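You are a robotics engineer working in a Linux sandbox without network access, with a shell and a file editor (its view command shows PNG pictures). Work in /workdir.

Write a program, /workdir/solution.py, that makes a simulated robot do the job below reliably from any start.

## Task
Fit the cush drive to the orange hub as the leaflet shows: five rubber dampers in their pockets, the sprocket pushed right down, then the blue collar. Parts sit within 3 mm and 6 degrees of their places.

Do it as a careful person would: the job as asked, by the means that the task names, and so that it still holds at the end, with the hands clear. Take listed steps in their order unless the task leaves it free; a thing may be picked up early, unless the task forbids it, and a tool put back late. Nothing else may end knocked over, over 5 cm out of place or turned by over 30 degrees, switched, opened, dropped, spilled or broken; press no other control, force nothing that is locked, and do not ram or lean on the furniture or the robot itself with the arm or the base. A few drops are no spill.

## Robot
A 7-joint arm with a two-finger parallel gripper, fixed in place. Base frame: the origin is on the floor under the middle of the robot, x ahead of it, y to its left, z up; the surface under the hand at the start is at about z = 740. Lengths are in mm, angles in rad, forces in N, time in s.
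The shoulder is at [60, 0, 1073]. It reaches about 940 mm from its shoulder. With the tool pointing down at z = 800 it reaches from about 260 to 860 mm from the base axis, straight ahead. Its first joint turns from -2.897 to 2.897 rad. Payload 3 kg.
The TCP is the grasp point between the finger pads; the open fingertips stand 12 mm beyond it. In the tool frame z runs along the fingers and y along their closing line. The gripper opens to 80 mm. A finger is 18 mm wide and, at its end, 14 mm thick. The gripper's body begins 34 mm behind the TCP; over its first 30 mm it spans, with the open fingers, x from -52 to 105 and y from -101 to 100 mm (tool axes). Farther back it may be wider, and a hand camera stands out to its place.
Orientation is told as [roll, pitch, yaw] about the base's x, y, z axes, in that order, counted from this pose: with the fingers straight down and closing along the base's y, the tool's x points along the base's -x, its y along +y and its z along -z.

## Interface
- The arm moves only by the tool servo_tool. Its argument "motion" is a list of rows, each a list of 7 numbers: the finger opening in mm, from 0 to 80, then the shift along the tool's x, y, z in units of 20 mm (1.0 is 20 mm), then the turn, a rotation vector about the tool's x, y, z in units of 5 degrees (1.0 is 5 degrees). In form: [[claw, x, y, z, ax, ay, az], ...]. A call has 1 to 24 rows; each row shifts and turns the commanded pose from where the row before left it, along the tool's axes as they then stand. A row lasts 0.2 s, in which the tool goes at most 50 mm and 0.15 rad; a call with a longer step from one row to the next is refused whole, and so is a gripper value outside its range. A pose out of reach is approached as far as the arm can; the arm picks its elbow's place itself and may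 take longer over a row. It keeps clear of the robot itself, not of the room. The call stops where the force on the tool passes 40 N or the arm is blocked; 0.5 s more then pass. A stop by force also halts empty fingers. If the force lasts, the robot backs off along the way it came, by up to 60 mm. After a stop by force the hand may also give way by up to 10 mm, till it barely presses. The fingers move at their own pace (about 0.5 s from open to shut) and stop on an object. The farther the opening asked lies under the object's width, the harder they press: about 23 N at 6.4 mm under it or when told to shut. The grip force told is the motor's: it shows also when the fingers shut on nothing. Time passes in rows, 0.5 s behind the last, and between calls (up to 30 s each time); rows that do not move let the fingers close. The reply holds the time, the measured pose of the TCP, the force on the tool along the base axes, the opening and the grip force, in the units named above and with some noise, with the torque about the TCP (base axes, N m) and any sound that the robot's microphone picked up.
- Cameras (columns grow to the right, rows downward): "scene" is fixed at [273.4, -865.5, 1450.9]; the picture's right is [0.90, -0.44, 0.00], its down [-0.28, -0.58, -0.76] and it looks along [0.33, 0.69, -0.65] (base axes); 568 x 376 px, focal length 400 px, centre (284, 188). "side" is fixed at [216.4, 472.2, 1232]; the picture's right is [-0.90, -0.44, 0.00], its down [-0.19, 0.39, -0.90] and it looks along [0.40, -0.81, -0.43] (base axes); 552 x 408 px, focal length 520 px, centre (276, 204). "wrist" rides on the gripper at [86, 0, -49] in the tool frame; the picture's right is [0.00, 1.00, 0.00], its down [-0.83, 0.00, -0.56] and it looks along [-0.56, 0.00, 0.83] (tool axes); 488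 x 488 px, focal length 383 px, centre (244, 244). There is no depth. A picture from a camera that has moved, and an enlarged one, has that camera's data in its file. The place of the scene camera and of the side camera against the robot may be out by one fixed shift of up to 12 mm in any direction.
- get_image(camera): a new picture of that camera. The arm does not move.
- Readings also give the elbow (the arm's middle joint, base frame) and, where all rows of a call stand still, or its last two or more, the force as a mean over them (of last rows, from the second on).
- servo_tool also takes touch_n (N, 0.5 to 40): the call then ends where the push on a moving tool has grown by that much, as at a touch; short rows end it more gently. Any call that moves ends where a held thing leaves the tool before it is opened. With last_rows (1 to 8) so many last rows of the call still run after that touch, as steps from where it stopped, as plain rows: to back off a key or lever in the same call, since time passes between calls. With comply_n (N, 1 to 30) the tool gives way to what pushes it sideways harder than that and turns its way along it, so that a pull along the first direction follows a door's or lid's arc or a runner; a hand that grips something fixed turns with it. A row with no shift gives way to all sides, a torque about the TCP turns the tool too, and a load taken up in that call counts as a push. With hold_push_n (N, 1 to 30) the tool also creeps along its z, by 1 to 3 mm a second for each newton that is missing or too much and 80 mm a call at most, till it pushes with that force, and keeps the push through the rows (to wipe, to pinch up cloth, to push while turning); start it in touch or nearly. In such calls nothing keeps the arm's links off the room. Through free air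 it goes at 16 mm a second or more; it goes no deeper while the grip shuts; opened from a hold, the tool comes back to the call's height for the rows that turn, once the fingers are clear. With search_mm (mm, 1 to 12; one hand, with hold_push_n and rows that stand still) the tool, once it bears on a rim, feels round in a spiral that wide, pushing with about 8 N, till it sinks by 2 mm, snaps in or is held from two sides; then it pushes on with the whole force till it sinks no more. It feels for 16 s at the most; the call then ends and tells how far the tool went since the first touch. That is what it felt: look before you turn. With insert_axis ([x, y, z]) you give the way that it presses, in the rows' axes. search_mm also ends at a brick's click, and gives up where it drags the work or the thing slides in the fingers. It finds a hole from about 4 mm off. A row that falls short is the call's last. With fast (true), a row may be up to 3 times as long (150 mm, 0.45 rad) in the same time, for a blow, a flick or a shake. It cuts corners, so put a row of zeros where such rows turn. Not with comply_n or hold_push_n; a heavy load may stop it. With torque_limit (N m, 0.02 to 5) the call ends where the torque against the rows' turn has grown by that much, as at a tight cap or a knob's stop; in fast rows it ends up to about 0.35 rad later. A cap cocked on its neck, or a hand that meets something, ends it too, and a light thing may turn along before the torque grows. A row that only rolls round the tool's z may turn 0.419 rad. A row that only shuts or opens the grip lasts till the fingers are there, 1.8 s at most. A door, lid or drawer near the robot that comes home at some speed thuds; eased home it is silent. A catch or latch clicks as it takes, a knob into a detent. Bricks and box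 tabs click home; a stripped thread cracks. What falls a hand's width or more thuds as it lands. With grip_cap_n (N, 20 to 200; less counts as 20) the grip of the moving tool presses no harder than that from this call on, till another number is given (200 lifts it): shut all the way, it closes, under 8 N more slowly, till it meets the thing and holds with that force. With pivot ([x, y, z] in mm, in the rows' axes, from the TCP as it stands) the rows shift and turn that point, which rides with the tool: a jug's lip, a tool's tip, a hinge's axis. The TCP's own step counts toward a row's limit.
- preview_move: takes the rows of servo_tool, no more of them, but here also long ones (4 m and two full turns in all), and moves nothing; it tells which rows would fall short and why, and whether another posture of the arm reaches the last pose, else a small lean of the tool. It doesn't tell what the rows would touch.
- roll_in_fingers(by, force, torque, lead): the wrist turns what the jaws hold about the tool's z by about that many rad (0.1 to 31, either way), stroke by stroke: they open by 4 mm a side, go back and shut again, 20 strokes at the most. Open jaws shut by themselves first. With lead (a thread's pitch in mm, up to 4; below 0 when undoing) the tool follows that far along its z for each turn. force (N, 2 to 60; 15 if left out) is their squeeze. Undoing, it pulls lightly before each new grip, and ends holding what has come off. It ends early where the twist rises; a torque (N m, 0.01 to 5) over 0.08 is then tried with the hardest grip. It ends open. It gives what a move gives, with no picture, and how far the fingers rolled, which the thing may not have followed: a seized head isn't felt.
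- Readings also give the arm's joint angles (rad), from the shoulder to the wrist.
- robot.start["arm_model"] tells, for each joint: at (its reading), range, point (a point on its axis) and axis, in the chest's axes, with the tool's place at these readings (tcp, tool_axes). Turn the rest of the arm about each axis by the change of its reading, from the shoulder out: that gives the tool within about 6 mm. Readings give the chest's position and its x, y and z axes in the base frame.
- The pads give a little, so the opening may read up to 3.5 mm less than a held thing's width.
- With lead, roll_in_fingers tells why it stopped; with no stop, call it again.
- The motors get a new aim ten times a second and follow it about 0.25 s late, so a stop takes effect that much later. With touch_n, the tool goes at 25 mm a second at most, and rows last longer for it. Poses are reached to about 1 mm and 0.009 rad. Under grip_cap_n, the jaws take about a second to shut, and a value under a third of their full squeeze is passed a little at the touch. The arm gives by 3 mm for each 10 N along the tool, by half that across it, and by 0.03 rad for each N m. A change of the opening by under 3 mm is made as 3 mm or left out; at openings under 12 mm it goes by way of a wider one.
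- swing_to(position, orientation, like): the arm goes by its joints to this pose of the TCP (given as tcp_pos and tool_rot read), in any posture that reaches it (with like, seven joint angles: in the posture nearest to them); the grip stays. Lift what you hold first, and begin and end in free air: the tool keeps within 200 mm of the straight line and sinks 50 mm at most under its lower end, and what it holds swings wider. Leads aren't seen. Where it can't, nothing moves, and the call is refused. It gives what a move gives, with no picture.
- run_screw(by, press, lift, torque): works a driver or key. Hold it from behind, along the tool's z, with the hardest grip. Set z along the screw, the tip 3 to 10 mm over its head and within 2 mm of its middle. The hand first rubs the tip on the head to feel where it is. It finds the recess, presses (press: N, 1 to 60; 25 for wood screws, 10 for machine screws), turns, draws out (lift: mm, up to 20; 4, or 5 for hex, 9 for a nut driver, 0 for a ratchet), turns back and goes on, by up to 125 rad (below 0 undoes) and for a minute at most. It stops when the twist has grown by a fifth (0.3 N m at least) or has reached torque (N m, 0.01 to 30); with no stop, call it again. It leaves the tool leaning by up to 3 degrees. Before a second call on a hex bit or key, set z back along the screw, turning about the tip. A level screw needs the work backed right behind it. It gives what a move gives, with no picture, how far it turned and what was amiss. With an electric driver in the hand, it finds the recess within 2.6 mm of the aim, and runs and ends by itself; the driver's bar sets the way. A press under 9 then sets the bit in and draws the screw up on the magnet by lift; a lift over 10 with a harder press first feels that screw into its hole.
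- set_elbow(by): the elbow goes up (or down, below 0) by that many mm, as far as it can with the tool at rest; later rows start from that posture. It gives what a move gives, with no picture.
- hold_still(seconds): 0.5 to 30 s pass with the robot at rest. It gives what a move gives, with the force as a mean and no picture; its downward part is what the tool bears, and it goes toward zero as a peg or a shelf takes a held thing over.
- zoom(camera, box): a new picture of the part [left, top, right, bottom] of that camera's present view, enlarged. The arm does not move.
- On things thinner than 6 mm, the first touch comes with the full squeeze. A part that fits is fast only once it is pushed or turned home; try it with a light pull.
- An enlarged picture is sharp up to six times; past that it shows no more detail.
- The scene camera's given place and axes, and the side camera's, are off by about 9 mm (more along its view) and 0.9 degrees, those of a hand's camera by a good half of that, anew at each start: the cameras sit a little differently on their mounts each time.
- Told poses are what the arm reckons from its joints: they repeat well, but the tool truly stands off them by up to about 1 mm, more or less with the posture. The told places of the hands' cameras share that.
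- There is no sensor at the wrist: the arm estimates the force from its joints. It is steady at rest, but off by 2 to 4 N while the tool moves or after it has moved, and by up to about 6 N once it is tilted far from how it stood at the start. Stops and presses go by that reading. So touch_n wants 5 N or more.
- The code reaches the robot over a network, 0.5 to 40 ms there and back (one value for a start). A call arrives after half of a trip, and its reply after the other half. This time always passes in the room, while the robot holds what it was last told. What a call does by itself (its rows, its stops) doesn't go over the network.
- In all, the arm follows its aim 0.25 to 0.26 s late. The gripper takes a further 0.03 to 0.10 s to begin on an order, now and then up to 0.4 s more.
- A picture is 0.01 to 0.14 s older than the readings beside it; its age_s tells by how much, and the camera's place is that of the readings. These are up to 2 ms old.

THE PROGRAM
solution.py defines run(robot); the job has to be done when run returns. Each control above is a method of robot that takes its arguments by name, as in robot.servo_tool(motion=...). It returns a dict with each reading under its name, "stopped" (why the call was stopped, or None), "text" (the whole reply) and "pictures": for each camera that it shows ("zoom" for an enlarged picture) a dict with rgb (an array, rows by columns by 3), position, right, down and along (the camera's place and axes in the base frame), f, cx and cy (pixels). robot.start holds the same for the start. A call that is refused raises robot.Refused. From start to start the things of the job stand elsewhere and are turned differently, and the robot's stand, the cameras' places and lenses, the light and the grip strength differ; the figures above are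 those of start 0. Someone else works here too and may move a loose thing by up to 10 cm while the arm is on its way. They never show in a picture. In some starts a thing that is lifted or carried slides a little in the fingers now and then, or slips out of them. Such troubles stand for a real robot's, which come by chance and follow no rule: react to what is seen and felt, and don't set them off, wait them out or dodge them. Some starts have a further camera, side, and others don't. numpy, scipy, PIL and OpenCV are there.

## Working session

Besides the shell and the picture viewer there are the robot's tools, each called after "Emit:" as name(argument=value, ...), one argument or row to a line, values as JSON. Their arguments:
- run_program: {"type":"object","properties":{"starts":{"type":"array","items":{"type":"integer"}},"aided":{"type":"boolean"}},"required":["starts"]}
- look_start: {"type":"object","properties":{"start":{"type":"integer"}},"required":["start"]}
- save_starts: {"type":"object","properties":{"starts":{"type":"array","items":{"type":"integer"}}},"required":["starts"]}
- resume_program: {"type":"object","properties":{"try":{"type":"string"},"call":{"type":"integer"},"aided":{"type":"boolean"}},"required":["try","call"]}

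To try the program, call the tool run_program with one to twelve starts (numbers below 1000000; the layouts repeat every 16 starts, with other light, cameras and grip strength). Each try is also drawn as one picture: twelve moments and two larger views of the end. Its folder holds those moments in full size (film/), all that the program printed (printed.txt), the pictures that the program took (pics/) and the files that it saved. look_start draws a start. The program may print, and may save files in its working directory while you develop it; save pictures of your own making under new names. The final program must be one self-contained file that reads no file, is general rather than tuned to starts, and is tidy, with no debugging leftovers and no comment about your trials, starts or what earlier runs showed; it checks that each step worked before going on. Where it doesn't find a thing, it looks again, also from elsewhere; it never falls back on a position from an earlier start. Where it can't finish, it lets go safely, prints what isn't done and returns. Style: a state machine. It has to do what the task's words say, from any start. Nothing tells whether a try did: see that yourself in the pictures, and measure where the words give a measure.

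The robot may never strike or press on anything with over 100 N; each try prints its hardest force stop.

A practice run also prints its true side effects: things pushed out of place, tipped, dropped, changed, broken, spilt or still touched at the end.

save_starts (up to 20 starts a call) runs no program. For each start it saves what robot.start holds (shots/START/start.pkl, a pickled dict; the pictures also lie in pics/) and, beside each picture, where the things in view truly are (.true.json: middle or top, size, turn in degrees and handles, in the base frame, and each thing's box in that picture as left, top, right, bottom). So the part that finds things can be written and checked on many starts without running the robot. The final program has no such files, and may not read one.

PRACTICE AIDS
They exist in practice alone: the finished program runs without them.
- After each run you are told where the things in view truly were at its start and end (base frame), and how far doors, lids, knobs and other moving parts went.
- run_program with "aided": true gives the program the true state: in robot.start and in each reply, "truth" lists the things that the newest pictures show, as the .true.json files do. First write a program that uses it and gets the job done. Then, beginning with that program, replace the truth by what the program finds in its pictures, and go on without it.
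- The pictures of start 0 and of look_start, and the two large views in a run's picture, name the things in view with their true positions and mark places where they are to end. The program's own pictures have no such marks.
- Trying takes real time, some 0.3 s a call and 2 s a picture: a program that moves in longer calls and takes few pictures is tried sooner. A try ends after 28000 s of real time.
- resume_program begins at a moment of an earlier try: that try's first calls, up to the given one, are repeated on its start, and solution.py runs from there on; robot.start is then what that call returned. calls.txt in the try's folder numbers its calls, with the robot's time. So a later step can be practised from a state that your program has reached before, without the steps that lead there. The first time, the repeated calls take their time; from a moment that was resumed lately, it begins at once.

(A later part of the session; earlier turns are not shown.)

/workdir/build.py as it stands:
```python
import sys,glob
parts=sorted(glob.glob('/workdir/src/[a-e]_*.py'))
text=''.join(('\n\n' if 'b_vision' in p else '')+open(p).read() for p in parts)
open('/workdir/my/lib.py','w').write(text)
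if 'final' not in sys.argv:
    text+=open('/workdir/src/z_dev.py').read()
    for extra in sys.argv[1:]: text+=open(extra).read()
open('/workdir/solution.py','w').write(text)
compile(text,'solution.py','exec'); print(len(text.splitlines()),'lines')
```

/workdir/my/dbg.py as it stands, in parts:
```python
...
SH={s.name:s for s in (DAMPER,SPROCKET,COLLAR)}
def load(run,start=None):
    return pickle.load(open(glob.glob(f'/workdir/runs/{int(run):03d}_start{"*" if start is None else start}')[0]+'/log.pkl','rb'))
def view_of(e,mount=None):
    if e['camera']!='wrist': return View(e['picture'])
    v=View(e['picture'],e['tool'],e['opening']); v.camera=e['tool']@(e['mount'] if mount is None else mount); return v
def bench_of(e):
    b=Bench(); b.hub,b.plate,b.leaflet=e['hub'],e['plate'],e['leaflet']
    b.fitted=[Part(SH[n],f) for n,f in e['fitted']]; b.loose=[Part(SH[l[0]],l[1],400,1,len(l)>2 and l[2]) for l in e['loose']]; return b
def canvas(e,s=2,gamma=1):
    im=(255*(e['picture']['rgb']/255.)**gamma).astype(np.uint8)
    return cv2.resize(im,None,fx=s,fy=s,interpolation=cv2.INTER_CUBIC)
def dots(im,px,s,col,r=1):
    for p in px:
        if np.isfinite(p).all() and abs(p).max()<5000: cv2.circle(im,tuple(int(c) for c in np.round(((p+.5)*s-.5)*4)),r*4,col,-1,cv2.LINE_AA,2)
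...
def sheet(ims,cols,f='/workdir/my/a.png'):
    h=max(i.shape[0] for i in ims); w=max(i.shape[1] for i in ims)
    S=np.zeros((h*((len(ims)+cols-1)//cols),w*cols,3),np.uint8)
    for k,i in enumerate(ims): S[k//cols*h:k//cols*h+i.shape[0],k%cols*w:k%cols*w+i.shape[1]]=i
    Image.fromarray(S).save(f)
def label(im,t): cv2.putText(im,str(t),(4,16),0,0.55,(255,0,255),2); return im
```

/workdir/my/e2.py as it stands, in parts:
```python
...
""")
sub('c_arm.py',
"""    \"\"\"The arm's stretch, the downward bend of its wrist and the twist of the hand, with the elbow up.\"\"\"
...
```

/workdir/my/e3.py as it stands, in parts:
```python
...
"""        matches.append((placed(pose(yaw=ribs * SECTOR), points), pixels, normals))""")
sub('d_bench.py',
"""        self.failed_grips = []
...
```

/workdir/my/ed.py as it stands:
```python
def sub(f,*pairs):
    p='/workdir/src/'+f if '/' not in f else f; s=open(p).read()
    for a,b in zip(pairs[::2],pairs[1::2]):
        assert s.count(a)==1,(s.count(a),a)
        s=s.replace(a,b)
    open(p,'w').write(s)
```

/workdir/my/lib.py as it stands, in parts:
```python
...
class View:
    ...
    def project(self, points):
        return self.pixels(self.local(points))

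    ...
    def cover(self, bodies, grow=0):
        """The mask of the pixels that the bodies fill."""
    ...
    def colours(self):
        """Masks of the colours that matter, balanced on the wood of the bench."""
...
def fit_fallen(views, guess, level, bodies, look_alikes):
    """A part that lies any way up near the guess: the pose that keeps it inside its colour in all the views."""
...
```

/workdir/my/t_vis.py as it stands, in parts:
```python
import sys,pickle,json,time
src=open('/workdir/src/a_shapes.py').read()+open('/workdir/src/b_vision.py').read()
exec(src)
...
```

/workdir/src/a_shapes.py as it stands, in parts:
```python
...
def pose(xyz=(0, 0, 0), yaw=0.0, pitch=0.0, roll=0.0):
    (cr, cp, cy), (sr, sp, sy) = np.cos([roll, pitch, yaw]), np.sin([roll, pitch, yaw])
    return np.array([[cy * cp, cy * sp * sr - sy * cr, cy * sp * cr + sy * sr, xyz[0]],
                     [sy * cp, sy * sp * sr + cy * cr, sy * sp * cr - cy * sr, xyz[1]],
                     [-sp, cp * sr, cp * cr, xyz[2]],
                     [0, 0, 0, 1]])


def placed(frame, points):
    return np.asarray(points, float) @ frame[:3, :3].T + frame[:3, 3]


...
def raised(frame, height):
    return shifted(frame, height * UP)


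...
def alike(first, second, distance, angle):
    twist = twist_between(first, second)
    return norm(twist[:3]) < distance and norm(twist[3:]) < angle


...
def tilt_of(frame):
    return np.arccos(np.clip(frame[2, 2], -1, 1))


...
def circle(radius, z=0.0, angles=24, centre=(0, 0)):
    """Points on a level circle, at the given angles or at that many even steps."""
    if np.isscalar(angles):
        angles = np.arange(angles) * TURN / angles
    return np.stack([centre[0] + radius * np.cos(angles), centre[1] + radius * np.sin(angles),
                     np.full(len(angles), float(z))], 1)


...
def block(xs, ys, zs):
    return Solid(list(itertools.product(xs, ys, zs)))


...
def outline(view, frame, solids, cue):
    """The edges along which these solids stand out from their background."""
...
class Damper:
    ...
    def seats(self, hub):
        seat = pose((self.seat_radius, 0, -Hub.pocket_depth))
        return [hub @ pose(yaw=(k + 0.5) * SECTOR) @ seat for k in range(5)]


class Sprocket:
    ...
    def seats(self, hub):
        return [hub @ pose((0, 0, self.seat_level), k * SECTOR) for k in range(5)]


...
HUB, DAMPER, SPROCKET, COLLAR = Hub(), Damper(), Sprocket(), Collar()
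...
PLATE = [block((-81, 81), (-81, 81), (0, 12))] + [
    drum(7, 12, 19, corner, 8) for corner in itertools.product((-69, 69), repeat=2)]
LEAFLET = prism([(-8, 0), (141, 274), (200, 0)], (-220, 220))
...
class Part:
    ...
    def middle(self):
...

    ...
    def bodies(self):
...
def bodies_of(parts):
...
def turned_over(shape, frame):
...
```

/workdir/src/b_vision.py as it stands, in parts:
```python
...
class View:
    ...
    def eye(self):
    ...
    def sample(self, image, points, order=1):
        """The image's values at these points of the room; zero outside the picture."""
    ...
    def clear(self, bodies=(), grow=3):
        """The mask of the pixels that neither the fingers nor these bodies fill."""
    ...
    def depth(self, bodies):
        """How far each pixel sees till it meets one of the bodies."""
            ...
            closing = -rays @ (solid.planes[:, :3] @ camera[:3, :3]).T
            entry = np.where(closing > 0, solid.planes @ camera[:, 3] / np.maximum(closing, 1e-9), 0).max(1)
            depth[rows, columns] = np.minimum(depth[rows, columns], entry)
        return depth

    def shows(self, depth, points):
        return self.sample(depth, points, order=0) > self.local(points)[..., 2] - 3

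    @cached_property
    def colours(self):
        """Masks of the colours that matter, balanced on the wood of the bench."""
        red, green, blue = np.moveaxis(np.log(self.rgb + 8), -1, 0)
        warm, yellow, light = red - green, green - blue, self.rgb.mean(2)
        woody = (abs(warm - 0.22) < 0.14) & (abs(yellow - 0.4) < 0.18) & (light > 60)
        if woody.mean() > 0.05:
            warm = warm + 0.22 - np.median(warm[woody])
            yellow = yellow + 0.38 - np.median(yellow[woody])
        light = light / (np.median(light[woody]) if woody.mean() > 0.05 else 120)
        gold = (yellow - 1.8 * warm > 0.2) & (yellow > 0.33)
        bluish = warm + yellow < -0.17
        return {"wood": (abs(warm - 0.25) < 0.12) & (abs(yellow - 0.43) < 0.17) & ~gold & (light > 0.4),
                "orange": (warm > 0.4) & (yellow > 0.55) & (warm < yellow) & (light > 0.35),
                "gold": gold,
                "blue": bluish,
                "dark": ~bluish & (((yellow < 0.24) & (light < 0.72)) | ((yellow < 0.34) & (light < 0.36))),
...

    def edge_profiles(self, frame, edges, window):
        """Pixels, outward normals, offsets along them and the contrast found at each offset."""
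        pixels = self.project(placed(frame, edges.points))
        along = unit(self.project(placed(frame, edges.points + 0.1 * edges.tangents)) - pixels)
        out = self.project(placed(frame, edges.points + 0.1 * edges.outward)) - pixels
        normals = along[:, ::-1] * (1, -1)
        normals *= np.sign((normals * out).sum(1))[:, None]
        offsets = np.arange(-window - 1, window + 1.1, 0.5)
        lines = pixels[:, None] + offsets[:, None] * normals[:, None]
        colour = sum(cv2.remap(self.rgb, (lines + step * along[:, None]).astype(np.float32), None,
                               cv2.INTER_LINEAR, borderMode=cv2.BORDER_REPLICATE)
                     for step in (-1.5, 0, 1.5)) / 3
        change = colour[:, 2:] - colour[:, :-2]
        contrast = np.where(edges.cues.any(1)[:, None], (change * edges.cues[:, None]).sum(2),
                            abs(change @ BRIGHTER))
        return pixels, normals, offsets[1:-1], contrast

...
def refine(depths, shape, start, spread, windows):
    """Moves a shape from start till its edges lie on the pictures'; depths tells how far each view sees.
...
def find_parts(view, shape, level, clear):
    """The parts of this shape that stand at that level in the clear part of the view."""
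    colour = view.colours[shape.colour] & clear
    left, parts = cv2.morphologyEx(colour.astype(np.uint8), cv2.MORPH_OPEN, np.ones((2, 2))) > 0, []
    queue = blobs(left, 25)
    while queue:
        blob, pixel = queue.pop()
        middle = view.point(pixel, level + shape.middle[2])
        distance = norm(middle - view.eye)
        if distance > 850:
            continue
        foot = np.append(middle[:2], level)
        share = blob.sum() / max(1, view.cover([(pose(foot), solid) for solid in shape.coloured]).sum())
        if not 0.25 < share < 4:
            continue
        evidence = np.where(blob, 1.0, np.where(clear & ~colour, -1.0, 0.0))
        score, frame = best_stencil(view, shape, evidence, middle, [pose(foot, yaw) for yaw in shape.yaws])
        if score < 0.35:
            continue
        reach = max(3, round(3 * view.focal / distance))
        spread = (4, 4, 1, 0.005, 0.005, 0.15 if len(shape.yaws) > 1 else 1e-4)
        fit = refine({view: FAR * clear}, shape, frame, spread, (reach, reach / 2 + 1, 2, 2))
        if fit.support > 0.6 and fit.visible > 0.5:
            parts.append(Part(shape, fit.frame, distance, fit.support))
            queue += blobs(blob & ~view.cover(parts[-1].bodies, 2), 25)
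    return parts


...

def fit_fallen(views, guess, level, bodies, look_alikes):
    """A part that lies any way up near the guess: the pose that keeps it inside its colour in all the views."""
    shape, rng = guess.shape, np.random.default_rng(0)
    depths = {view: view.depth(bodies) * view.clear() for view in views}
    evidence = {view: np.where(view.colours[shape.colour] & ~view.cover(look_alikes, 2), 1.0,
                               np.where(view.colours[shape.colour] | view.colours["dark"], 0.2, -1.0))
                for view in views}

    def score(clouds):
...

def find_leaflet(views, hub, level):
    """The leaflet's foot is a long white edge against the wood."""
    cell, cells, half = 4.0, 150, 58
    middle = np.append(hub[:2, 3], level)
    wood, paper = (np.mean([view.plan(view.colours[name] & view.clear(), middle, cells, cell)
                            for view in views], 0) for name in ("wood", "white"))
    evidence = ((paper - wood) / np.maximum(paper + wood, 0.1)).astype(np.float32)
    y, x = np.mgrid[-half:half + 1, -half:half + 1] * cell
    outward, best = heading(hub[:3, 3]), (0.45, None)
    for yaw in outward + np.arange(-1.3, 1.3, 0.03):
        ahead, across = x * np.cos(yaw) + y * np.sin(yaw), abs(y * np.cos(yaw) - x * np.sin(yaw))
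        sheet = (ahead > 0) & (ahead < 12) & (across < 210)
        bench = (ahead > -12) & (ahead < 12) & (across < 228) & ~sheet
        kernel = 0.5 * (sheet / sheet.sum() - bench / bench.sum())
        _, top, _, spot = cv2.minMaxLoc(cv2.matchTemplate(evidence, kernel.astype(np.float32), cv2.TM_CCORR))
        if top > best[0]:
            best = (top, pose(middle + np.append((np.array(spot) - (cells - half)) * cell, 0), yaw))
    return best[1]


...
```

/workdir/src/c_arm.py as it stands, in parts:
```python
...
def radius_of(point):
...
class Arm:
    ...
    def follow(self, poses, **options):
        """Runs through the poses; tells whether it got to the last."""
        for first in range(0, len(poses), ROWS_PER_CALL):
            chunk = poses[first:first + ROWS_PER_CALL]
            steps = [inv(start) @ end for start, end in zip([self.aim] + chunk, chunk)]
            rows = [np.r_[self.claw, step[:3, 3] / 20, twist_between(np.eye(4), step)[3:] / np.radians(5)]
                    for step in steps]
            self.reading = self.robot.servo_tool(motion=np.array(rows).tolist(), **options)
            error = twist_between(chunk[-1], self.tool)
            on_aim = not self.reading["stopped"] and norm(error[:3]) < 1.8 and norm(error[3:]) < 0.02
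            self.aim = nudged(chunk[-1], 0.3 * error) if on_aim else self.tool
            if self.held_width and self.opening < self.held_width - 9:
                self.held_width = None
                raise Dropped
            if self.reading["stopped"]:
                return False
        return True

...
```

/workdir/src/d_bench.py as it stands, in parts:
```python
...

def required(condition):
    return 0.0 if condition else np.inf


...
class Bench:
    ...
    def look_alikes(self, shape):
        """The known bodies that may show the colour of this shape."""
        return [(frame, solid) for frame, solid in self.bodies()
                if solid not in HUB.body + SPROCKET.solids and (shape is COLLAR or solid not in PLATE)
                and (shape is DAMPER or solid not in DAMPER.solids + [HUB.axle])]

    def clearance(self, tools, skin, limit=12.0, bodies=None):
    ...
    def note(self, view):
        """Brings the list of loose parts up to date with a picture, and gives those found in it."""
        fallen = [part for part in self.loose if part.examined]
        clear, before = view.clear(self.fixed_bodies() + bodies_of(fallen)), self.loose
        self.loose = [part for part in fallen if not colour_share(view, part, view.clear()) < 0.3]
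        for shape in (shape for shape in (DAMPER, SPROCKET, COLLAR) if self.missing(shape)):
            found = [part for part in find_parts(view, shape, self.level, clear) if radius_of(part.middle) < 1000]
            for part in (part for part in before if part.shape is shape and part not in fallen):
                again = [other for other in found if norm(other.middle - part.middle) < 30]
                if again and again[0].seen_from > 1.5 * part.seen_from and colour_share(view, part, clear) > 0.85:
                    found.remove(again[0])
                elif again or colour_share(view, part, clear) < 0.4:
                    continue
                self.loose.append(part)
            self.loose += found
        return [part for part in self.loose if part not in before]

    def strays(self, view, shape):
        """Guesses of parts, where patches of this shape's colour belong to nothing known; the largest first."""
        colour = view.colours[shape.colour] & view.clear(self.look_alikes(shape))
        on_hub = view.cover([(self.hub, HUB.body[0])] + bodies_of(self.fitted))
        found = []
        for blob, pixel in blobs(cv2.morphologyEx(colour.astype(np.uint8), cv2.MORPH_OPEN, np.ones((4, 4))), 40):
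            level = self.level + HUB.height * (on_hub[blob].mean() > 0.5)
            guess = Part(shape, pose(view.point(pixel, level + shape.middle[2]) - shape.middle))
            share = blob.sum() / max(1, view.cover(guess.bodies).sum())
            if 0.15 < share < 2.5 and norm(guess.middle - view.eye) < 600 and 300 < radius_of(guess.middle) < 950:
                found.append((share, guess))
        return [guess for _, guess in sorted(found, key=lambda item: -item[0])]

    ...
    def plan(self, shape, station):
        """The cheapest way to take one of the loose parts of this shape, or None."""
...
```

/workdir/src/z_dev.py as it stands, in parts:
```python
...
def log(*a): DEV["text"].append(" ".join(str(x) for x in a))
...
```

```bash
cd /workdir/my; cat > t_fall.py <<'E'
from dbg import *
import glob,time,os
def cases(minrun=14):
    out=[]
    for d in sorted(glob.glob('/workdir/runs/*_start*')):
        if int(d.split('/')[-1][:3])<minrun: continue
        try: L=pickle.load(open(d+'/log.pkl','rb'))
        except Exception: continue
        for k,g in itertools.groupby(L,key=lambda e:(e['state'],e.get('guess') and tuple(e['guess'][1][:3,3]))):
            g=list(g)
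            if k[0]=='examine' and len(g)>1: out.append((d[14:],g))
    return out
def truth_of(g,name,near):
    th=[t for e in g for t in (e['truth'] or []) if name in t['name']]
    return min(th,key=lambda t:norm((np.array(t['centre'])-near)[:2])) if th else None
def run_case(c):
    d,g=c; e=g[0]; shape=SH[e['guess'][0]]; guess=Part(shape,e['guess'][1]); b=bench_of(e); views=[view_of(x) for x in g]
    t=time.process_time(); f=fit_fallen(views,guess,b.level,b.bodies(),b.look_alikes(shape)); t=time.process_time()-t
    mid=placed(f.frame,shape.middle if shape is not SPROCKET else (0,0,28)); tr=truth_of(g,shape.name,guess.middle)
    return f,views,shape,'%s #%d %s %dv guess%s sup%.2f vis%.2f %s t%.0f | %s t%s err%.1f cpu%.1f'%(d,g[-1]['n'],shape.name[0],len(g),np.round(guess.middle),f.support,f.visible,np.round(mid),np.degrees(tilt_of(f.frame)),tr and tr['centre'],tr and tr['tilt'],norm(mid-tr['centre']) if tr else -1,t)
if __name__=='__main__':
    from multiprocessing import Pool
    C=cases(int(sys.argv[1]))
    def f(k): return str(k)+' '+run_case(C[k])[3]
    cv2.setNumThreads(1)
    with Pool(2) as p:
        for s in p.imap(f,range(len(C))): print(s)
E
OMP_NUM_THREADS=1 python3 t_fall.py 13; cat > t1.py <<'E'
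from t_fall import *
C=cases(13); ims=[]
for d,g in C:
    if (d,g[-1]['n']) in (('014_start1',65),('014_start2',196),('014_start3',58)):
        f,views,shape,s=run_case((d,g))
        for e,v in list(zip(g,views))[:3]:
            im=canvas(e,1,0.7); dots(im,v.project(placed(f.frame,shape.dots)),1,(0,255,0)); ims.append(label(im,d+' %d'%e['n']))
        v=views[0]; b=bench_of(g[0]); m=np.where(v.colours['dark']&~v.cover(b.look_alikes(shape),2),255,np.where(v.colours['dark'],100,0)).astype(np.uint8); ims.append(np.dstack([m]*3))
L=load(14,4); e=[e for e in L if e['n']==120][0]; v=view_of(e); im=canvas(e,1); dots(im,v.project(placed(pose((48.3,236.7,740),1),DAMPER.dots)),1,(0,255,0)); 
ims[3]=im
sheet(ims,4)
E
python3 t1.py
```

```text
0 013_start12 #262 d 5v guess[507. 320. 754.] sup0.92 vis1.00 [505. 318. 758.] t90 | [505.0, 318.0, 759.0] t90 err0.9 cpu10.2
1 013_start8 #193 d 5v guess[560. 341. 754.] sup0.85 vis0.80 [560. 341. 754.] t0 | [560.0, 341.0, 754.0] t0 err0.3 cpu8.0
2 014_start1 #65 d 5v guess[579. 254. 753.] sup0.32 vis0.72 [580. 254. 755.] t104 | [579.0, 254.0, 754.0] t0 err1.5 cpu7.2
3 014_start1 #88 d 5v guess[580. 255. 753.] sup0.78 vis0.74 [579. 254. 753.] t1 | [579.0, 254.0, 754.0] t0 err0.8 cpu10.7
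4 014_start1 #260 d 5v guess[467. 412. 761.] sup0.91 vis1.00 [474. 405. 758.] t90 | [474.0, 405.0, 759.0] t90 err0.8 cpu5.9
5 014_start1 #361 d 5v guess[595. 300. 753.] sup0.92 vis1.00 [598. 299. 758.] t90 | [598.0, 299.0, 759.0] t90 err1.1 cpu4.6
6 014_start2 #196 d 5v guess[567. 452. 838.] sup0.26 vis0.54 [587. 457. 837.] t39 | [590.0, 453.0, 841.0] t144 err6.1 cpu10.3
7 014_start2 #227 d 5v guess[ 80. 371. 754.] sup0.13 vis1.00 [114. 286. 764.] t88 | [517.0, 438.0, 818.0] t0 err433.7 cpu7.7
8 014_start2 #246 d 5v guess[ 571. -125.  754.] sup0.33 vis0.17 [ 493. -216.  871.] t49 | [579.0, 376.0, 818.0] t0 err600.2 cpu9.3
9 014_start2 #265 d 5v guess[654. 217. 754.] sup0.29 vis0.36 [647. 241. 777.] t83 | [579.0, 376.0, 818.0] t0 err156.0 cpu10.1
10 014_start2 #288 d 3v guess[312. 172. 754.] sup0.24 vis1.00 [283. 171. 777.] t91 | [526.0, 384.0, 818.0] t0 err325.7 cpu6.0
11 014_start2 #311 d 5v guess[570. 451. 838.] sup0.73 vis0.59 [591. 453. 841.] t36 | [590.0, 453.0, 841.0] t144 err0.9 cpu10.5
12 014_start2 #363 d 5v guess[334. 511. 762.] sup0.92 vis1.00 [325. 516. 759.] t90 | [325.0, 516.0, 759.0] t90 err0.6 cpu9.4
13 014_start3 #58 d 5v guess[ 635. -166.  838.] sup0.38 vis0.88 [ 648. -163.  842.] t57 | [645.0, -162.0, 838.0] t0 err4.7 cpu10.2
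14 014_start3 #77 d 5v guess[ 567. -248.  838.] sup0.26 vis0.68 [ 642. -164.  840.] t65 | [645.0, -162.0, 838.0] t0 err4.0 cpu10.6
15 014_start3 #107 d 5v guess[ 228. -529.  754.] sup0.16 vis1.00 [ 190. -436.  765.] t54 | [497.0, -75.0, 754.0] t0 err474.1 cpu10.5
16 014_start3 #129 d 5v guess[ 561. -154.  838.] sup0.83 vis0.86 [ 645. -162.  838.] t0 | [645.0, -162.0, 838.0] t0 err0.5 cpu10.7
17 014_start3 #243 d 5v guess[ 560. -135.  754.] sup0.91 vis0.58 [ 555. -163.  846.] t0 | [576.0, -156.0, 818.0] t0 err35.1 cpu11.1
18 014_start4 #168 d 5v guess[ 446. -197.  754.] sup0.94 vis0.96 [ 446. -197.  759.] t90 | [446.0, -197.0, 759.0] t90 err0.5 cpu10.9
19 014_start4 #309 d 5v guess[ 353. -500.  762.] sup0.94 vis1.00 [ 347. -503.  759.] t90 | [347.0, -503.0, 759.0] t90 err0.2 cpu4.3
20 014_start4 #343 d 5v guess[ 349. -505.  754.] sup0.93 vis1.00 [ 347. -503.  759.] t90 | [347.0, -503.0, 759.0] t90 err0.1 cpu7.0
21 014_start4 #383 d 5v guess[ 350. -505.  754.] sup0.93 vis1.00 [ 347. -503.  759.] t90 | [347.0, -503.0, 759.0] t90 err0.3 cpu4.1
```

View /workdir/my/a.png

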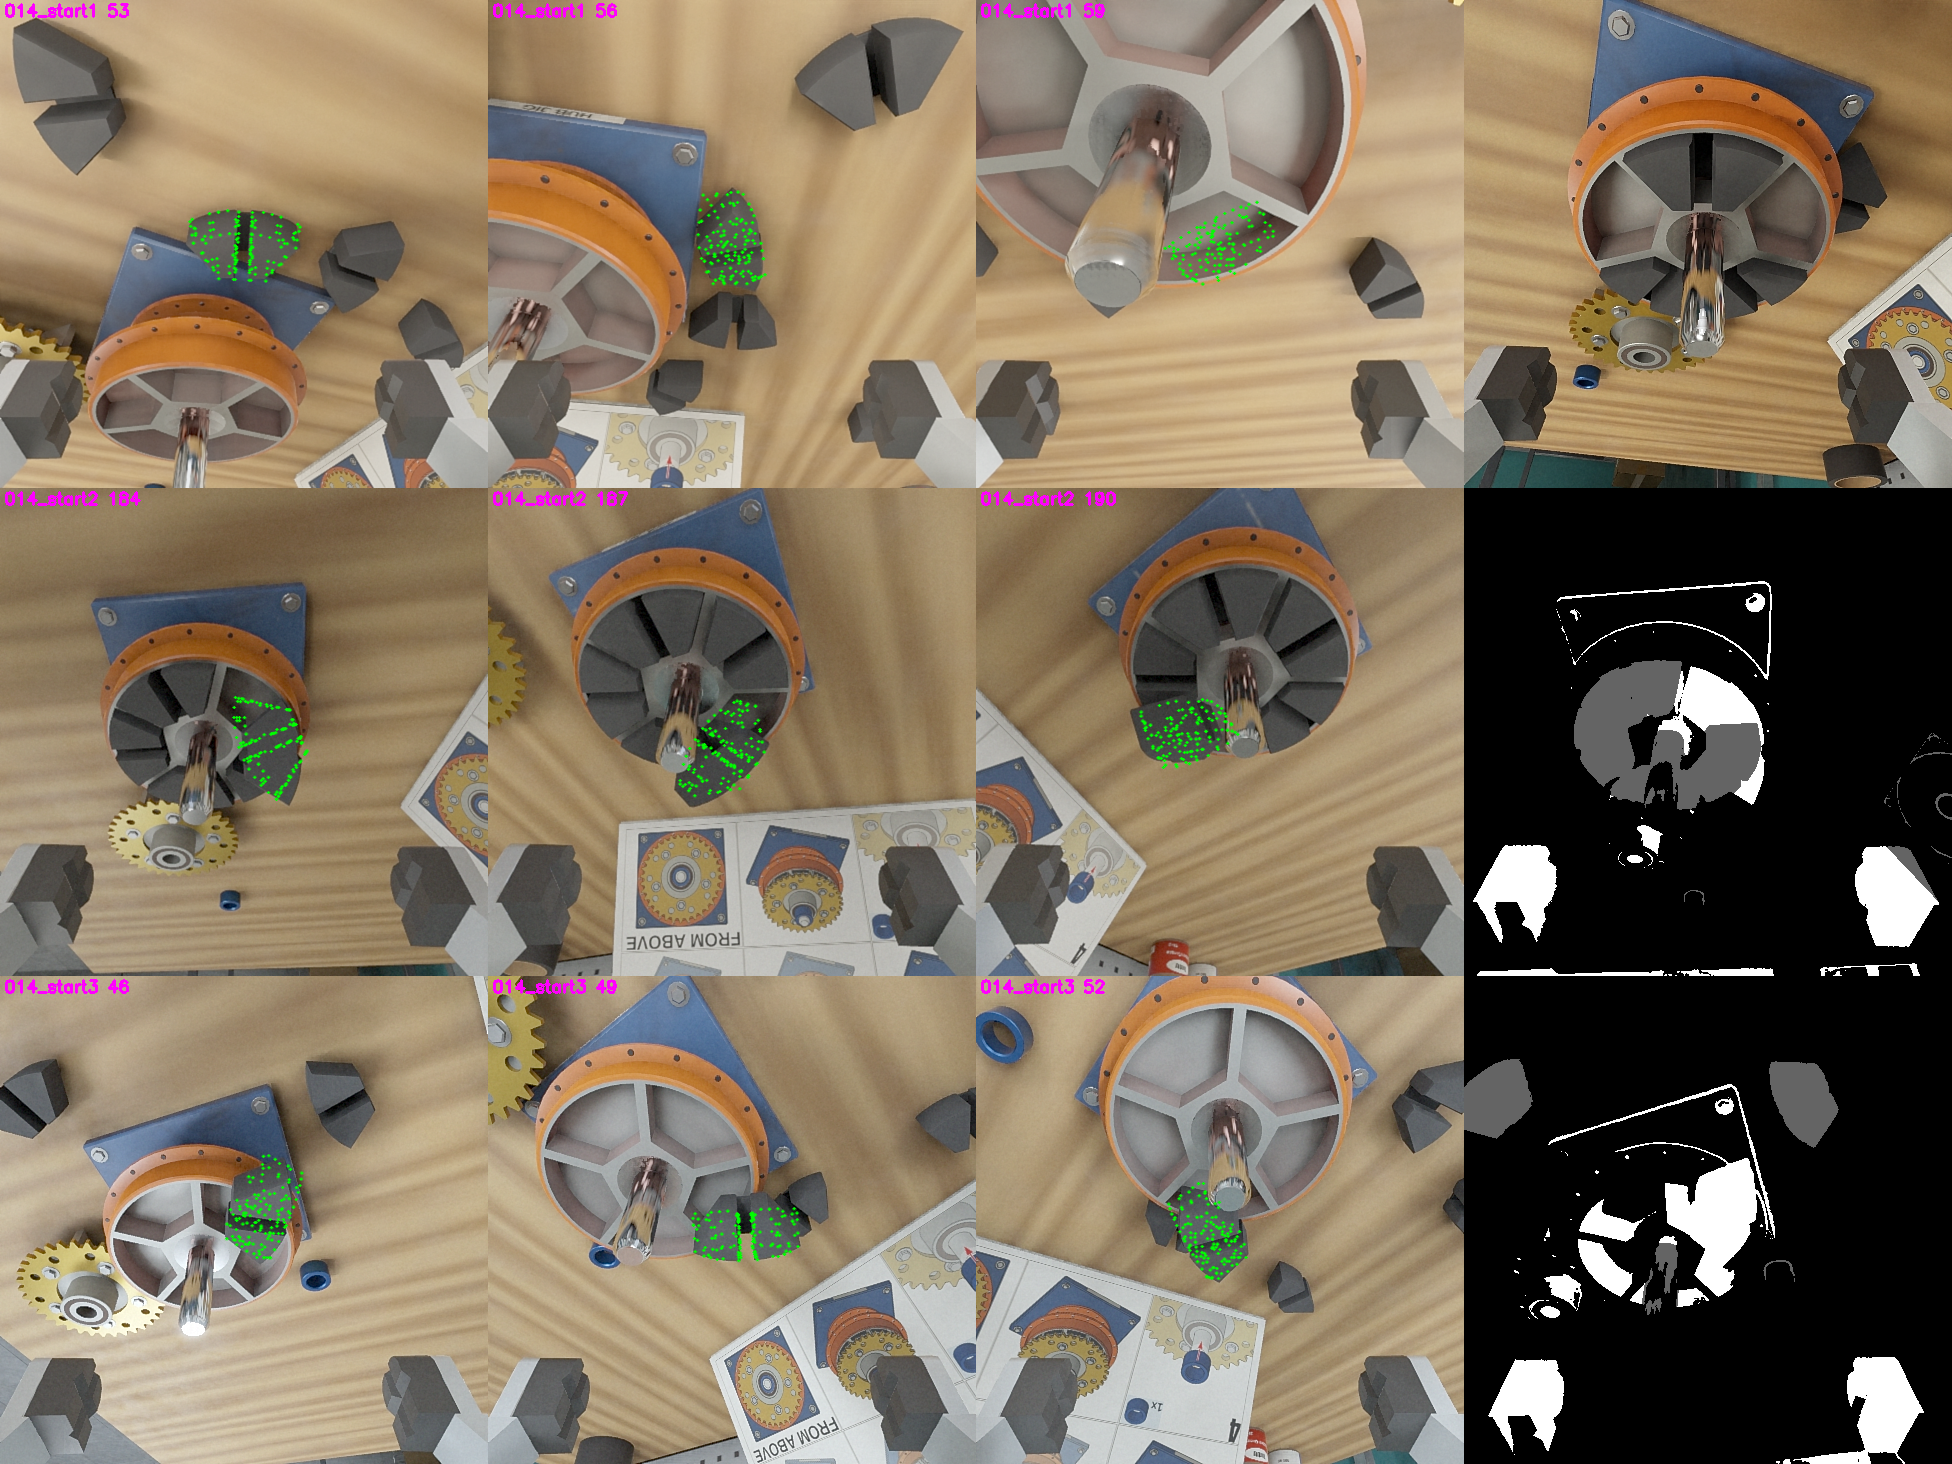

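```bash
cd /workdir; cat > my/p.py <<'E'
from ed import sub
s=open('/workdir/src/b_vision.py').read()
a=s.index('def fit_fallen'); b=s.index('def find_leaflet')
new='''def distinct(turns, scores, count):
    """The indices of the best turns that differ from each other, also when turned over."""
    chosen, left = [], np.argsort(-scores)
    while len(left) and len(chosen) < count:
        chosen.append(left[0])
        cosines = (turns[left] * turns[left[0]]).sum(1)
        left = left[cosines[:, 0] + abs(cosines[:, 1] + cosines[:, 2]) < 1 + 2 * np.cos(0.4)]
    return chosen


def likely_poses(shape, score, spots):
    """A random search about the best of the spots; score rates clouds of points on the shape's surface."""
    rng, dots = np.random.default_rng(0), shape.dots - shape.middle

    def random_turns(count, spread):
        return Rotation.from_rotvec(rng.normal(0, spread, (count, 3))).as_matrix()

    def scores(turns, middles):
        return score(dots @ np.swapaxes(turns, -1, -2) + middles[..., None, :])

    ball = 0.7 * (random_turns(40, 2) @ rng.choice(dots, 40)[..., None])[..., 0]
    turns = random_turns(4000, 2)
    middles = np.tile(spots[score(spots[:, None] + ball).argmax()], (len(turns), 1))
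    for count, strides in ((60, (1, 0.8, 0.6, 0.5)), (24, (0.4, 0.3, 0.2, 0.15, 0.1))):
        best = distinct(turns, scores(turns, middles), count)
        turns, middles = turns[best], middles[best]
        for stride in strides:
            wobbles = random_turns(30 * len(best), 0.15 * stride).reshape(30, -1, 3, 3)
            rivals = (np.concatenate([[turns], wobbles @ turns]),
                      np.concatenate([[middles], rng.normal(middles, 5 * stride, (30, len(best), 3))]))
            winners = scores(*rivals).argmax(0)
            turns, middles = (rival[winners, np.arange(len(best))] for rival in rivals)
    return [np.block([[turns[k], (middles[k] - turns[k] @ shape.middle)[:, None]], [np.eye(4)[3]]])
            for k in distinct(turns, scores(turns, middles), 16)]


def fit_fallen(views, guess, level, bodies, look_alikes):
    """A part that lies any way up near the guess: it keeps inside its colour, and on its edges, in all views."""
    shape = guess.shape
    depths = {view: view.depth(bodies) * view.clear() for view in views}
    evidence = {view: np.where(view.colours[shape.colour] & ~view.cover(look_alikes, 2), 1.0,
                               np.where(view.colours[shape.colour] | view.colours["dark"], 0.2, -1.0))
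                for view in views}

    def score(clouds):
        seen = sum(view.sample(evidence[view], clouds) * view.shows(depths[view], clouds) for view in views)
        return np.where(clouds[..., 2] > level - 2, seen, -len(views)).mean(-1)

    def refined(frames, windows):
        fits = [refine(depths, shape, frame, (4, 4, 4, 0.15, 0.15, 0.15), windows) for frame in frames]
        return sorted(fits, key=lambda fit: -fit.support * min(fit.visible, 0.4))

    steps = np.arange(-84, 85, 7)
    spots = np.array(list(itertools.product(steps, steps, range(9, 190, 7)))) + np.append(guess.middle[:2], level)
    starts = [turned_over(shape, start) if shape is not SPROCKET and start[:3, 2] @ guess.frame[:3, 2] < 0 else start
              for start in likely_poses(shape, score, spots)]
    return refined([fit.frame for fit in refined(starts, (8, 6, 4))[:4]], (6, 4, 3, 2, 2))[0]


'''
open('/workdir/src/b_vision.py','w').write(s[:a]+new+s[b:])
E
cd my; python3 p.py; cd ..; python3 build.py; cd my; OMP_NUM_THREADS=1 python3 t_fall.py 13
```

```text
1772 lines
0 013_start12 #262 d 5v guess[507. 320. 754.] sup0.92 vis1.00 [505. 318. 758.] t90 | [505.0, 318.0, 759.0] t90 err0.9 cpu10.9
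1 013_start8 #193 d 5v guess[560. 341. 754.] sup0.85 vis0.80 [560. 341. 754.] t0 | [560.0, 341.0, 754.0] t0 err0.3 cpu12.3
2 014_start1 #65 d 5v guess[579. 254. 753.] sup0.78 vis0.73 [579. 254. 753.] t0 | [579.0, 254.0, 754.0] t0 err0.7 cpu11.0
3 014_start1 #88 d 5v guess[580. 255. 753.] sup0.79 vis0.74 [579. 254. 753.] t1 | [579.0, 254.0, 754.0] t0 err0.8 cpu11.0
4 014_start1 #260 d 5v guess[467. 412. 761.] sup0.91 vis1.00 [474. 405. 758.] t90 | [474.0, 405.0, 759.0] t90 err0.8 cpu9.6
5 014_start1 #361 d 5v guess[595. 300. 753.] sup0.92 vis1.00 [598. 299. 758.] t90 | [598.0, 299.0, 759.0] t90 err1.1 cpu9.1
6 014_start2 #196 d 5v guess[567. 452. 838.] sup0.58 vis0.86 [591. 453. 841.] t36 | [590.0, 453.0, 841.0] t144 err0.8 cpu9.5
7 014_start2 #227 d 5v guess[ 80. 371. 754.] sup0.14 vis1.00 [115. 276. 767.] t26 | [517.0, 438.0, 818.0] t0 err436.7 cpu4.5
8 014_start2 #246 d 5v guess[ 571. -125.  754.] sup0.29 vis0.21 [ 492. -214.  871.] t50 | [579.0, 376.0, 818.0] t0 err598.5 cpu4.3
9 014_start2 #265 d 5v guess[654. 217. 754.] sup0.33 vis0.50 [647. 232. 781.] t64 | [579.0, 376.0, 818.0] t0 err163.2 cpu9.1
10 014_start2 #288 d 3v guess[312. 172. 754.] sup0.35 vis1.00 [279. 169. 778.] t88 | [526.0, 384.0, 818.0] t0 err329.8 cpu2.9
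11 014_start2 #311 d 5v guess[570. 451. 838.] sup0.58 vis0.85 [591. 453. 841.] t37 | [590.0, 453.0, 841.0] t144 err0.9 cpu5.0
12 014_start2 #363 d 5v guess[334. 511. 762.] sup0.92 vis1.00 [325. 516. 759.] t90 | [325.0, 516.0, 759.0] t90 err0.6 cpu4.7
13 014_start3 #58 d 5v guess[ 635. -166.  838.] sup0.80 vis0.97 [ 646. -162.  838.] t0 | [645.0, -162.0, 838.0] t0 err0.7 cpu5.0
14 014_start3 #77 d 5v guess[ 567. -248.  838.] sup0.76 vis0.88 [ 646. -162.  838.] t0 | [645.0, -162.0, 838.0] t0 err0.7 cpu5.0
15 014_start3 #107 d 5v guess[ 228. -529.  754.] sup0.15 vis0.97 [ 188. -427.  764.] t60 | [497.0, -75.0, 754.0] t0 err468.5 cpu4.5
16 014_start3 #129 d 5v guess[ 561. -154.  838.] sup0.80 vis0.97 [ 645. -162.  838.] t0 | [645.0, -162.0, 838.0] t0 err0.5 cpu7.7
17 014_start3 #243 d 5v guess[ 560. -135.  754.] sup0.20 vis0.93 [ 555. -155.  845.] t14 | [576.0, -156.0, 818.0] t0 err33.5 cpu5.3
18 014_start4 #168 d 5v guess[ 446. -197.  754.] sup0.94 vis0.96 [ 446. -197.  759.] t90 | [446.0, -197.0, 759.0] t90 err0.5 cpu6.9
19 014_start4 #309 d 5v guess[ 353. -500.  762.] sup0.94 vis1.00 [ 347. -503.  759.] t90 | [347.0, -503.0, 759.0] t90 err0.2 cpu9.5
20 014_start4 #343 d 5v guess[ 349. -505.  754.] sup0.93 vis1.00 [ 347. -503.  759.] t90 | [347.0, -503.0, 759.0] t90 err0.1 cpu9.6
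21 014_start4 #383 d 5v guess[ 350. -505.  754.] sup0.93 vis1.00 [ 347. -503.  759.] t90 | [347.0, -503.0, 759.0] t90 err0.3 cpu9.9
```

```bash
cd /workdir; cat > my/p.py <<'E'
from ed import sub
sub('b_vision.py','''              for start in likely_poses(shape, score, spots)]
''','''              for start in likely_poses(shape, score, spots)]
    depths = {view: depth * ~view.cover(look_alikes, 1) for view, depth in depths.items()}
''','''    def edge_profiles(self''','''    @cached_property
    def bench_top(self):
        """The mask of the pixels that lie within the wood's outline."""
        wood = cv2.morphologyEx(self.colours["wood"].astype(np.uint8), cv2.MORPH_OPEN, np.ones((9, 9)))
        if wood.any():
            cv2.fillConvexPoly(wood, cv2.convexHull(cv2.findNonZero(wood)), 1)
        return wood > 0

    def edge_profiles(self''','''        if distance > 850:
''','''        if distance > 850 or view.bench_top[blob].mean() < 0.5:
''')
sub('d_bench.py','''        return [(frame, solid) for frame, solid in self.bodies()
                if solid not in HUB.body + SPROCKET.solids and (shape is COLLAR or solid not in PLATE)
                and (shape is DAMPER or solid not in DAMPER.solids + [HUB.axle])]
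''','''        solids = {DAMPER: DAMPER.solids + [HUB.axle, SPROCKET.boss], SPROCKET: [], COLLAR: PLATE}[shape]
        return [(frame, solid) for frame, solid in self.bodies() if solid is LEAFLET or solid in solids]
''','''        colour = view.colours[shape.colour] & view.clear(self.look_alikes(shape))
        on_hub = view.cover([(self.hub, HUB.body[0])] + bodies_of(self.fitted))
''','''        on_hub = view.cover([(self.hub, HUB.body[0])] + bodies_of(self.fitted))
        colour = view.colours[shape.colour] & view.clear(self.look_alikes(shape)) & (view.bench_top | on_hub)
''','''            if 0.15 < share < 2.5 and norm(guess.middle - view.eye) < 600 and 300 < radius_of(guess.middle) < 950:
''','''            if 0.15 < share < 2.5 and norm(guess.middle - view.eye) < 600 and in_range(guess):
''','''if radius_of(part.middle) < 1000]''','''if in_range(part)]''','''def required(condition):''','''def in_range(part):
    return 290 < radius_of(part.middle) < 1000


def required(condition):''')
sub('c_arm.py','''            on_aim = not self.reading["stopped"] and norm(error[:3]) < 1.8 and norm(error[3:]) < 0.02
''','''            reached = not self.reading["stopped"] and alike(chunk[-1], self.tool, 8, 0.08)
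            on_aim = reached and alike(chunk[-1], self.tool, 1.8, 0.02)
''','''            if self.reading["stopped"]:
                return False
''','''            if not reached:
                return False
''')
E
cd my; python3 p.py; cd ..; python3 build.py; cd my; OMP_NUM_THREADS=1 python3 t_fall.py 13 | cut -c1-150 | grep -v "sup0.9"; cat > t1.py <<'E'
from t_fall import *
from multiprocessing import Pool
def f(a):
    r,s=a
    L=load(r,s); g=[e for e in L if e['state']=='calibrate'][-5:]; e=[e for e in L if e['state']=='approach'][0]
    b=bench_of(e); views=[view_of(x,e['mount']) for x in g]
    st=b.strays(views[0],DAMPER)
    guess=Part(DAMPER,raised(DAMPER.seats(b.hub)[0],20))
    f=fit_fallen(views,guess,b.level,b.bodies(),b.look_alikes(DAMPER))
    return a,len(st),'%.2f %.2f'%(f.support,f.visible),placed(inv(b.hub)@f.frame,DAMPER.middle),np.degrees(tilt_of(f.frame))
with Pool(2) as p:
    for o in p.imap(f,[(13,s) for s in (8,10,11,12,13,14,15)]+[(14,s) for s in (1,2,3,4)]): print(*o)
E
OMP_NUM_THREADS=1 python3 t1.py
```

```text
1785 lines
1 013_start8 #193 d 5v guess[560. 341. 754.] sup0.85 vis0.80 [560. 341. 754.] t0 | [560.0, 341.0, 754.0] t0 err0.3 cpu6.6
2 014_start1 #65 d 5v guess[579. 254. 753.] sup0.78 vis0.73 [579. 254. 753.] t0 | [579.0, 254.0, 754.0] t0 err0.7 cpu10.3
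3 014_start1 #88 d 5v guess[580. 255. 753.] sup0.78 vis0.74 [579. 254. 753.] t1 | [579.0, 254.0, 754.0] t0 err0.8 cpu6.0
6 014_start2 #196 d 5v guess[567. 452. 838.] sup0.74 vis0.60 [591. 453. 841.] t36 | [590.0, 453.0, 841.0] t144 err0.8 cpu5.8
7 014_start2 #227 d 5v guess[ 80. 371. 754.] sup0.14 vis1.00 [115. 276. 767.] t26 | [517.0, 438.0, 818.0] t0 err436.7 cpu12.3
8 014_start2 #246 d 5v guess[ 571. -125.  754.] sup0.29 vis0.21 [ 492. -214.  871.] t50 | [579.0, 376.0, 818.0] t0 err598.5 cpu5.1
9 014_start2 #265 d 5v guess[654. 217. 754.] sup0.34 vis0.06 [679. 257. 917.] t89 | [579.0, 376.0, 818.0] t0 err184.1 cpu5.4
10 014_start2 #288 d 3v guess[312. 172. 754.] sup0.35 vis1.00 [279. 169. 778.] t88 | [526.0, 384.0, 818.0] t0 err329.8 cpu6.8
11 014_start2 #311 d 5v guess[570. 451. 838.] sup0.74 vis0.59 [591. 453. 841.] t36 | [590.0, 453.0, 841.0] t144 err0.9 cpu12.6
13 014_start3 #58 d 5v guess[ 635. -166.  838.] sup0.86 vis0.90 [ 646. -162.  838.] t0 | [645.0, -162.0, 838.0] t0 err0.7 cpu12.0
14 014_start3 #77 d 5v guess[ 567. -248.  838.] sup0.80 vis0.70 [ 646. -162.  838.] t0 | [645.0, -162.0, 838.0] t0 err0.7 cpu12.0
15 014_start3 #107 d 5v guess[ 228. -529.  754.] sup0.15 vis0.97 [ 188. -427.  764.] t60 | [497.0, -75.0, 754.0] t0 err468.5 cpu10.5
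16 014_start3 #129 d 5v guess[ 561. -154.  838.] sup0.83 vis0.86 [ 645. -162.  838.] t0 | [645.0, -162.0, 838.0] t0 err0.6 cpu11.7
(13, 8) 2 0.36 0.51 [27.9  26.91 -8.54] 75.40952850745664
(13, 10) 1 0.33 0.44 [-9.43 33.48 -0.16] 79.20600452137661
(13, 11) 0 0.39 0.40 [27.22 18.41  0.75] 68.03520570841738
(13, 12) 1 0.45 0.32 [-18.6  -42.21 -12.41] 54.50352465071399
(13, 13) 2 0.42 0.40 [23.62 17.58  0.84] 92.76116539187188
(13, 14) 2 0.42 0.38 [ 35.22  30.21 -11.57] 76.35192063897611
(13, 15) 2 0.34 0.51 [25.68 24.73 -7.09] 67.29647283737597
(14, 1) 0 0.37 0.29 [ 72.65 110.12 -63.33] 69.0496300724025
(14, 2) 5 0.41 0.39 [-22.73  33.79  -8.8 ] 47.69723403433511
(14, 3) 1 0.27 0.27 [119.39  50.73 -59.57] 61.17607050276554
(14, 4) 1 0.36 0.34 [ 41.25 -20.25  -6.76] 79.4962178274046
```

```bash
cd /workdir/my; cat > t1.py <<'E'
from dbg import *
ims=[]
for s,c,n0 in ((1,(412,-99),433),(2,(718,207),421),(3,(376,-328),341)):
    L=load(14,s); seen=[]
    for e in L:
        if e['n']>n0 and e['camera']=='wrist':
            v=view_of(e); p=v.project(np.array([*c,775.]))
            if (p>70).all() and (p<418).all() and not any(alike(e['tool'],t,5,.05) for t in seen):
                seen.append(e['tool']); print(s,e['n'],p,norm(v.eye-[*c,775]),[t for t in e['truth'] if 'spro' in t['name']])
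                if len(seen)<3:
                    pl=np.dstack([v.plan(v.rgb[...,k],np.array([*c,740+(56 if len(ims)%2 else 32.)]),320,0.25) for k in range(3)]).astype(np.uint8)
                    for r in (15,33,62,73): cv2.circle(pl,(320,320),r*4,(0,255,0),1)
                    ims.append(label(pl,(s,e['n'],len(ims)%2)))
sheet(ims,3)
E
python3 t1.py
```

```text
1 468 [117.54 135.73] 333.40909152569157 [{'name': 'sprocket flange', 'centre': [412.0, -99.0, 768.0], 'size': [146.0, 146.0, 56.0], 'yaw': 136.0, 'tilt': 180, 'foot_top_z': [740.0, 796.0]}]
2 432 [272.35 290.05] 533.8554841027649 [{'name': 'sprocket flange', 'centre': [718.0, 207.0, 768.0], 'size': [146.0, 146.0, 56.0], 'yaw': 6.0, 'tilt': 180, 'foot_top_z': [740.0, 796.0]}]
2 461 [141.74 297.41] 347.8654976583269 [{'name': 'sprocket flange', 'centre': [718.0, 207.0, 768.0], 'size': [146.0, 146.0, 56.0], 'yaw': 6.0, 'tilt': 180, 'foot_top_z': [740.0, 796.0]}]
3 352 [242.16 132.35] 420.25214433450714 [{'name': 'sprocket flange', 'centre': [376.0, -328.0, 768.0], 'size': [146.0, 146.0, 56.0], 'yaw': -37.0, 'tilt': 180, 'foot_top_z': [740.0, 796.0]}]
3 374 [ 86.04 280.4 ] 355.9472915468762 [{'name': 'sprocket flange', 'centre': [376.0, -328.0, 768.0], 'size': [146.0, 146.0, 56.0], 'yaw': -37.0, 'tilt': 180, 'foot_top_z': [740.0, 796.0]}]
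3 377 [162.61 112.55] 327.0878403300752 [{'name': 'sprocket flange', 'centre': [376.0, -328.0, 768.0], 'size': [146.0, 146.0, 56.0], 'yaw': -37.0, 'tilt': 180, 'foot_top_z': [740.0, 796.0]}]
```

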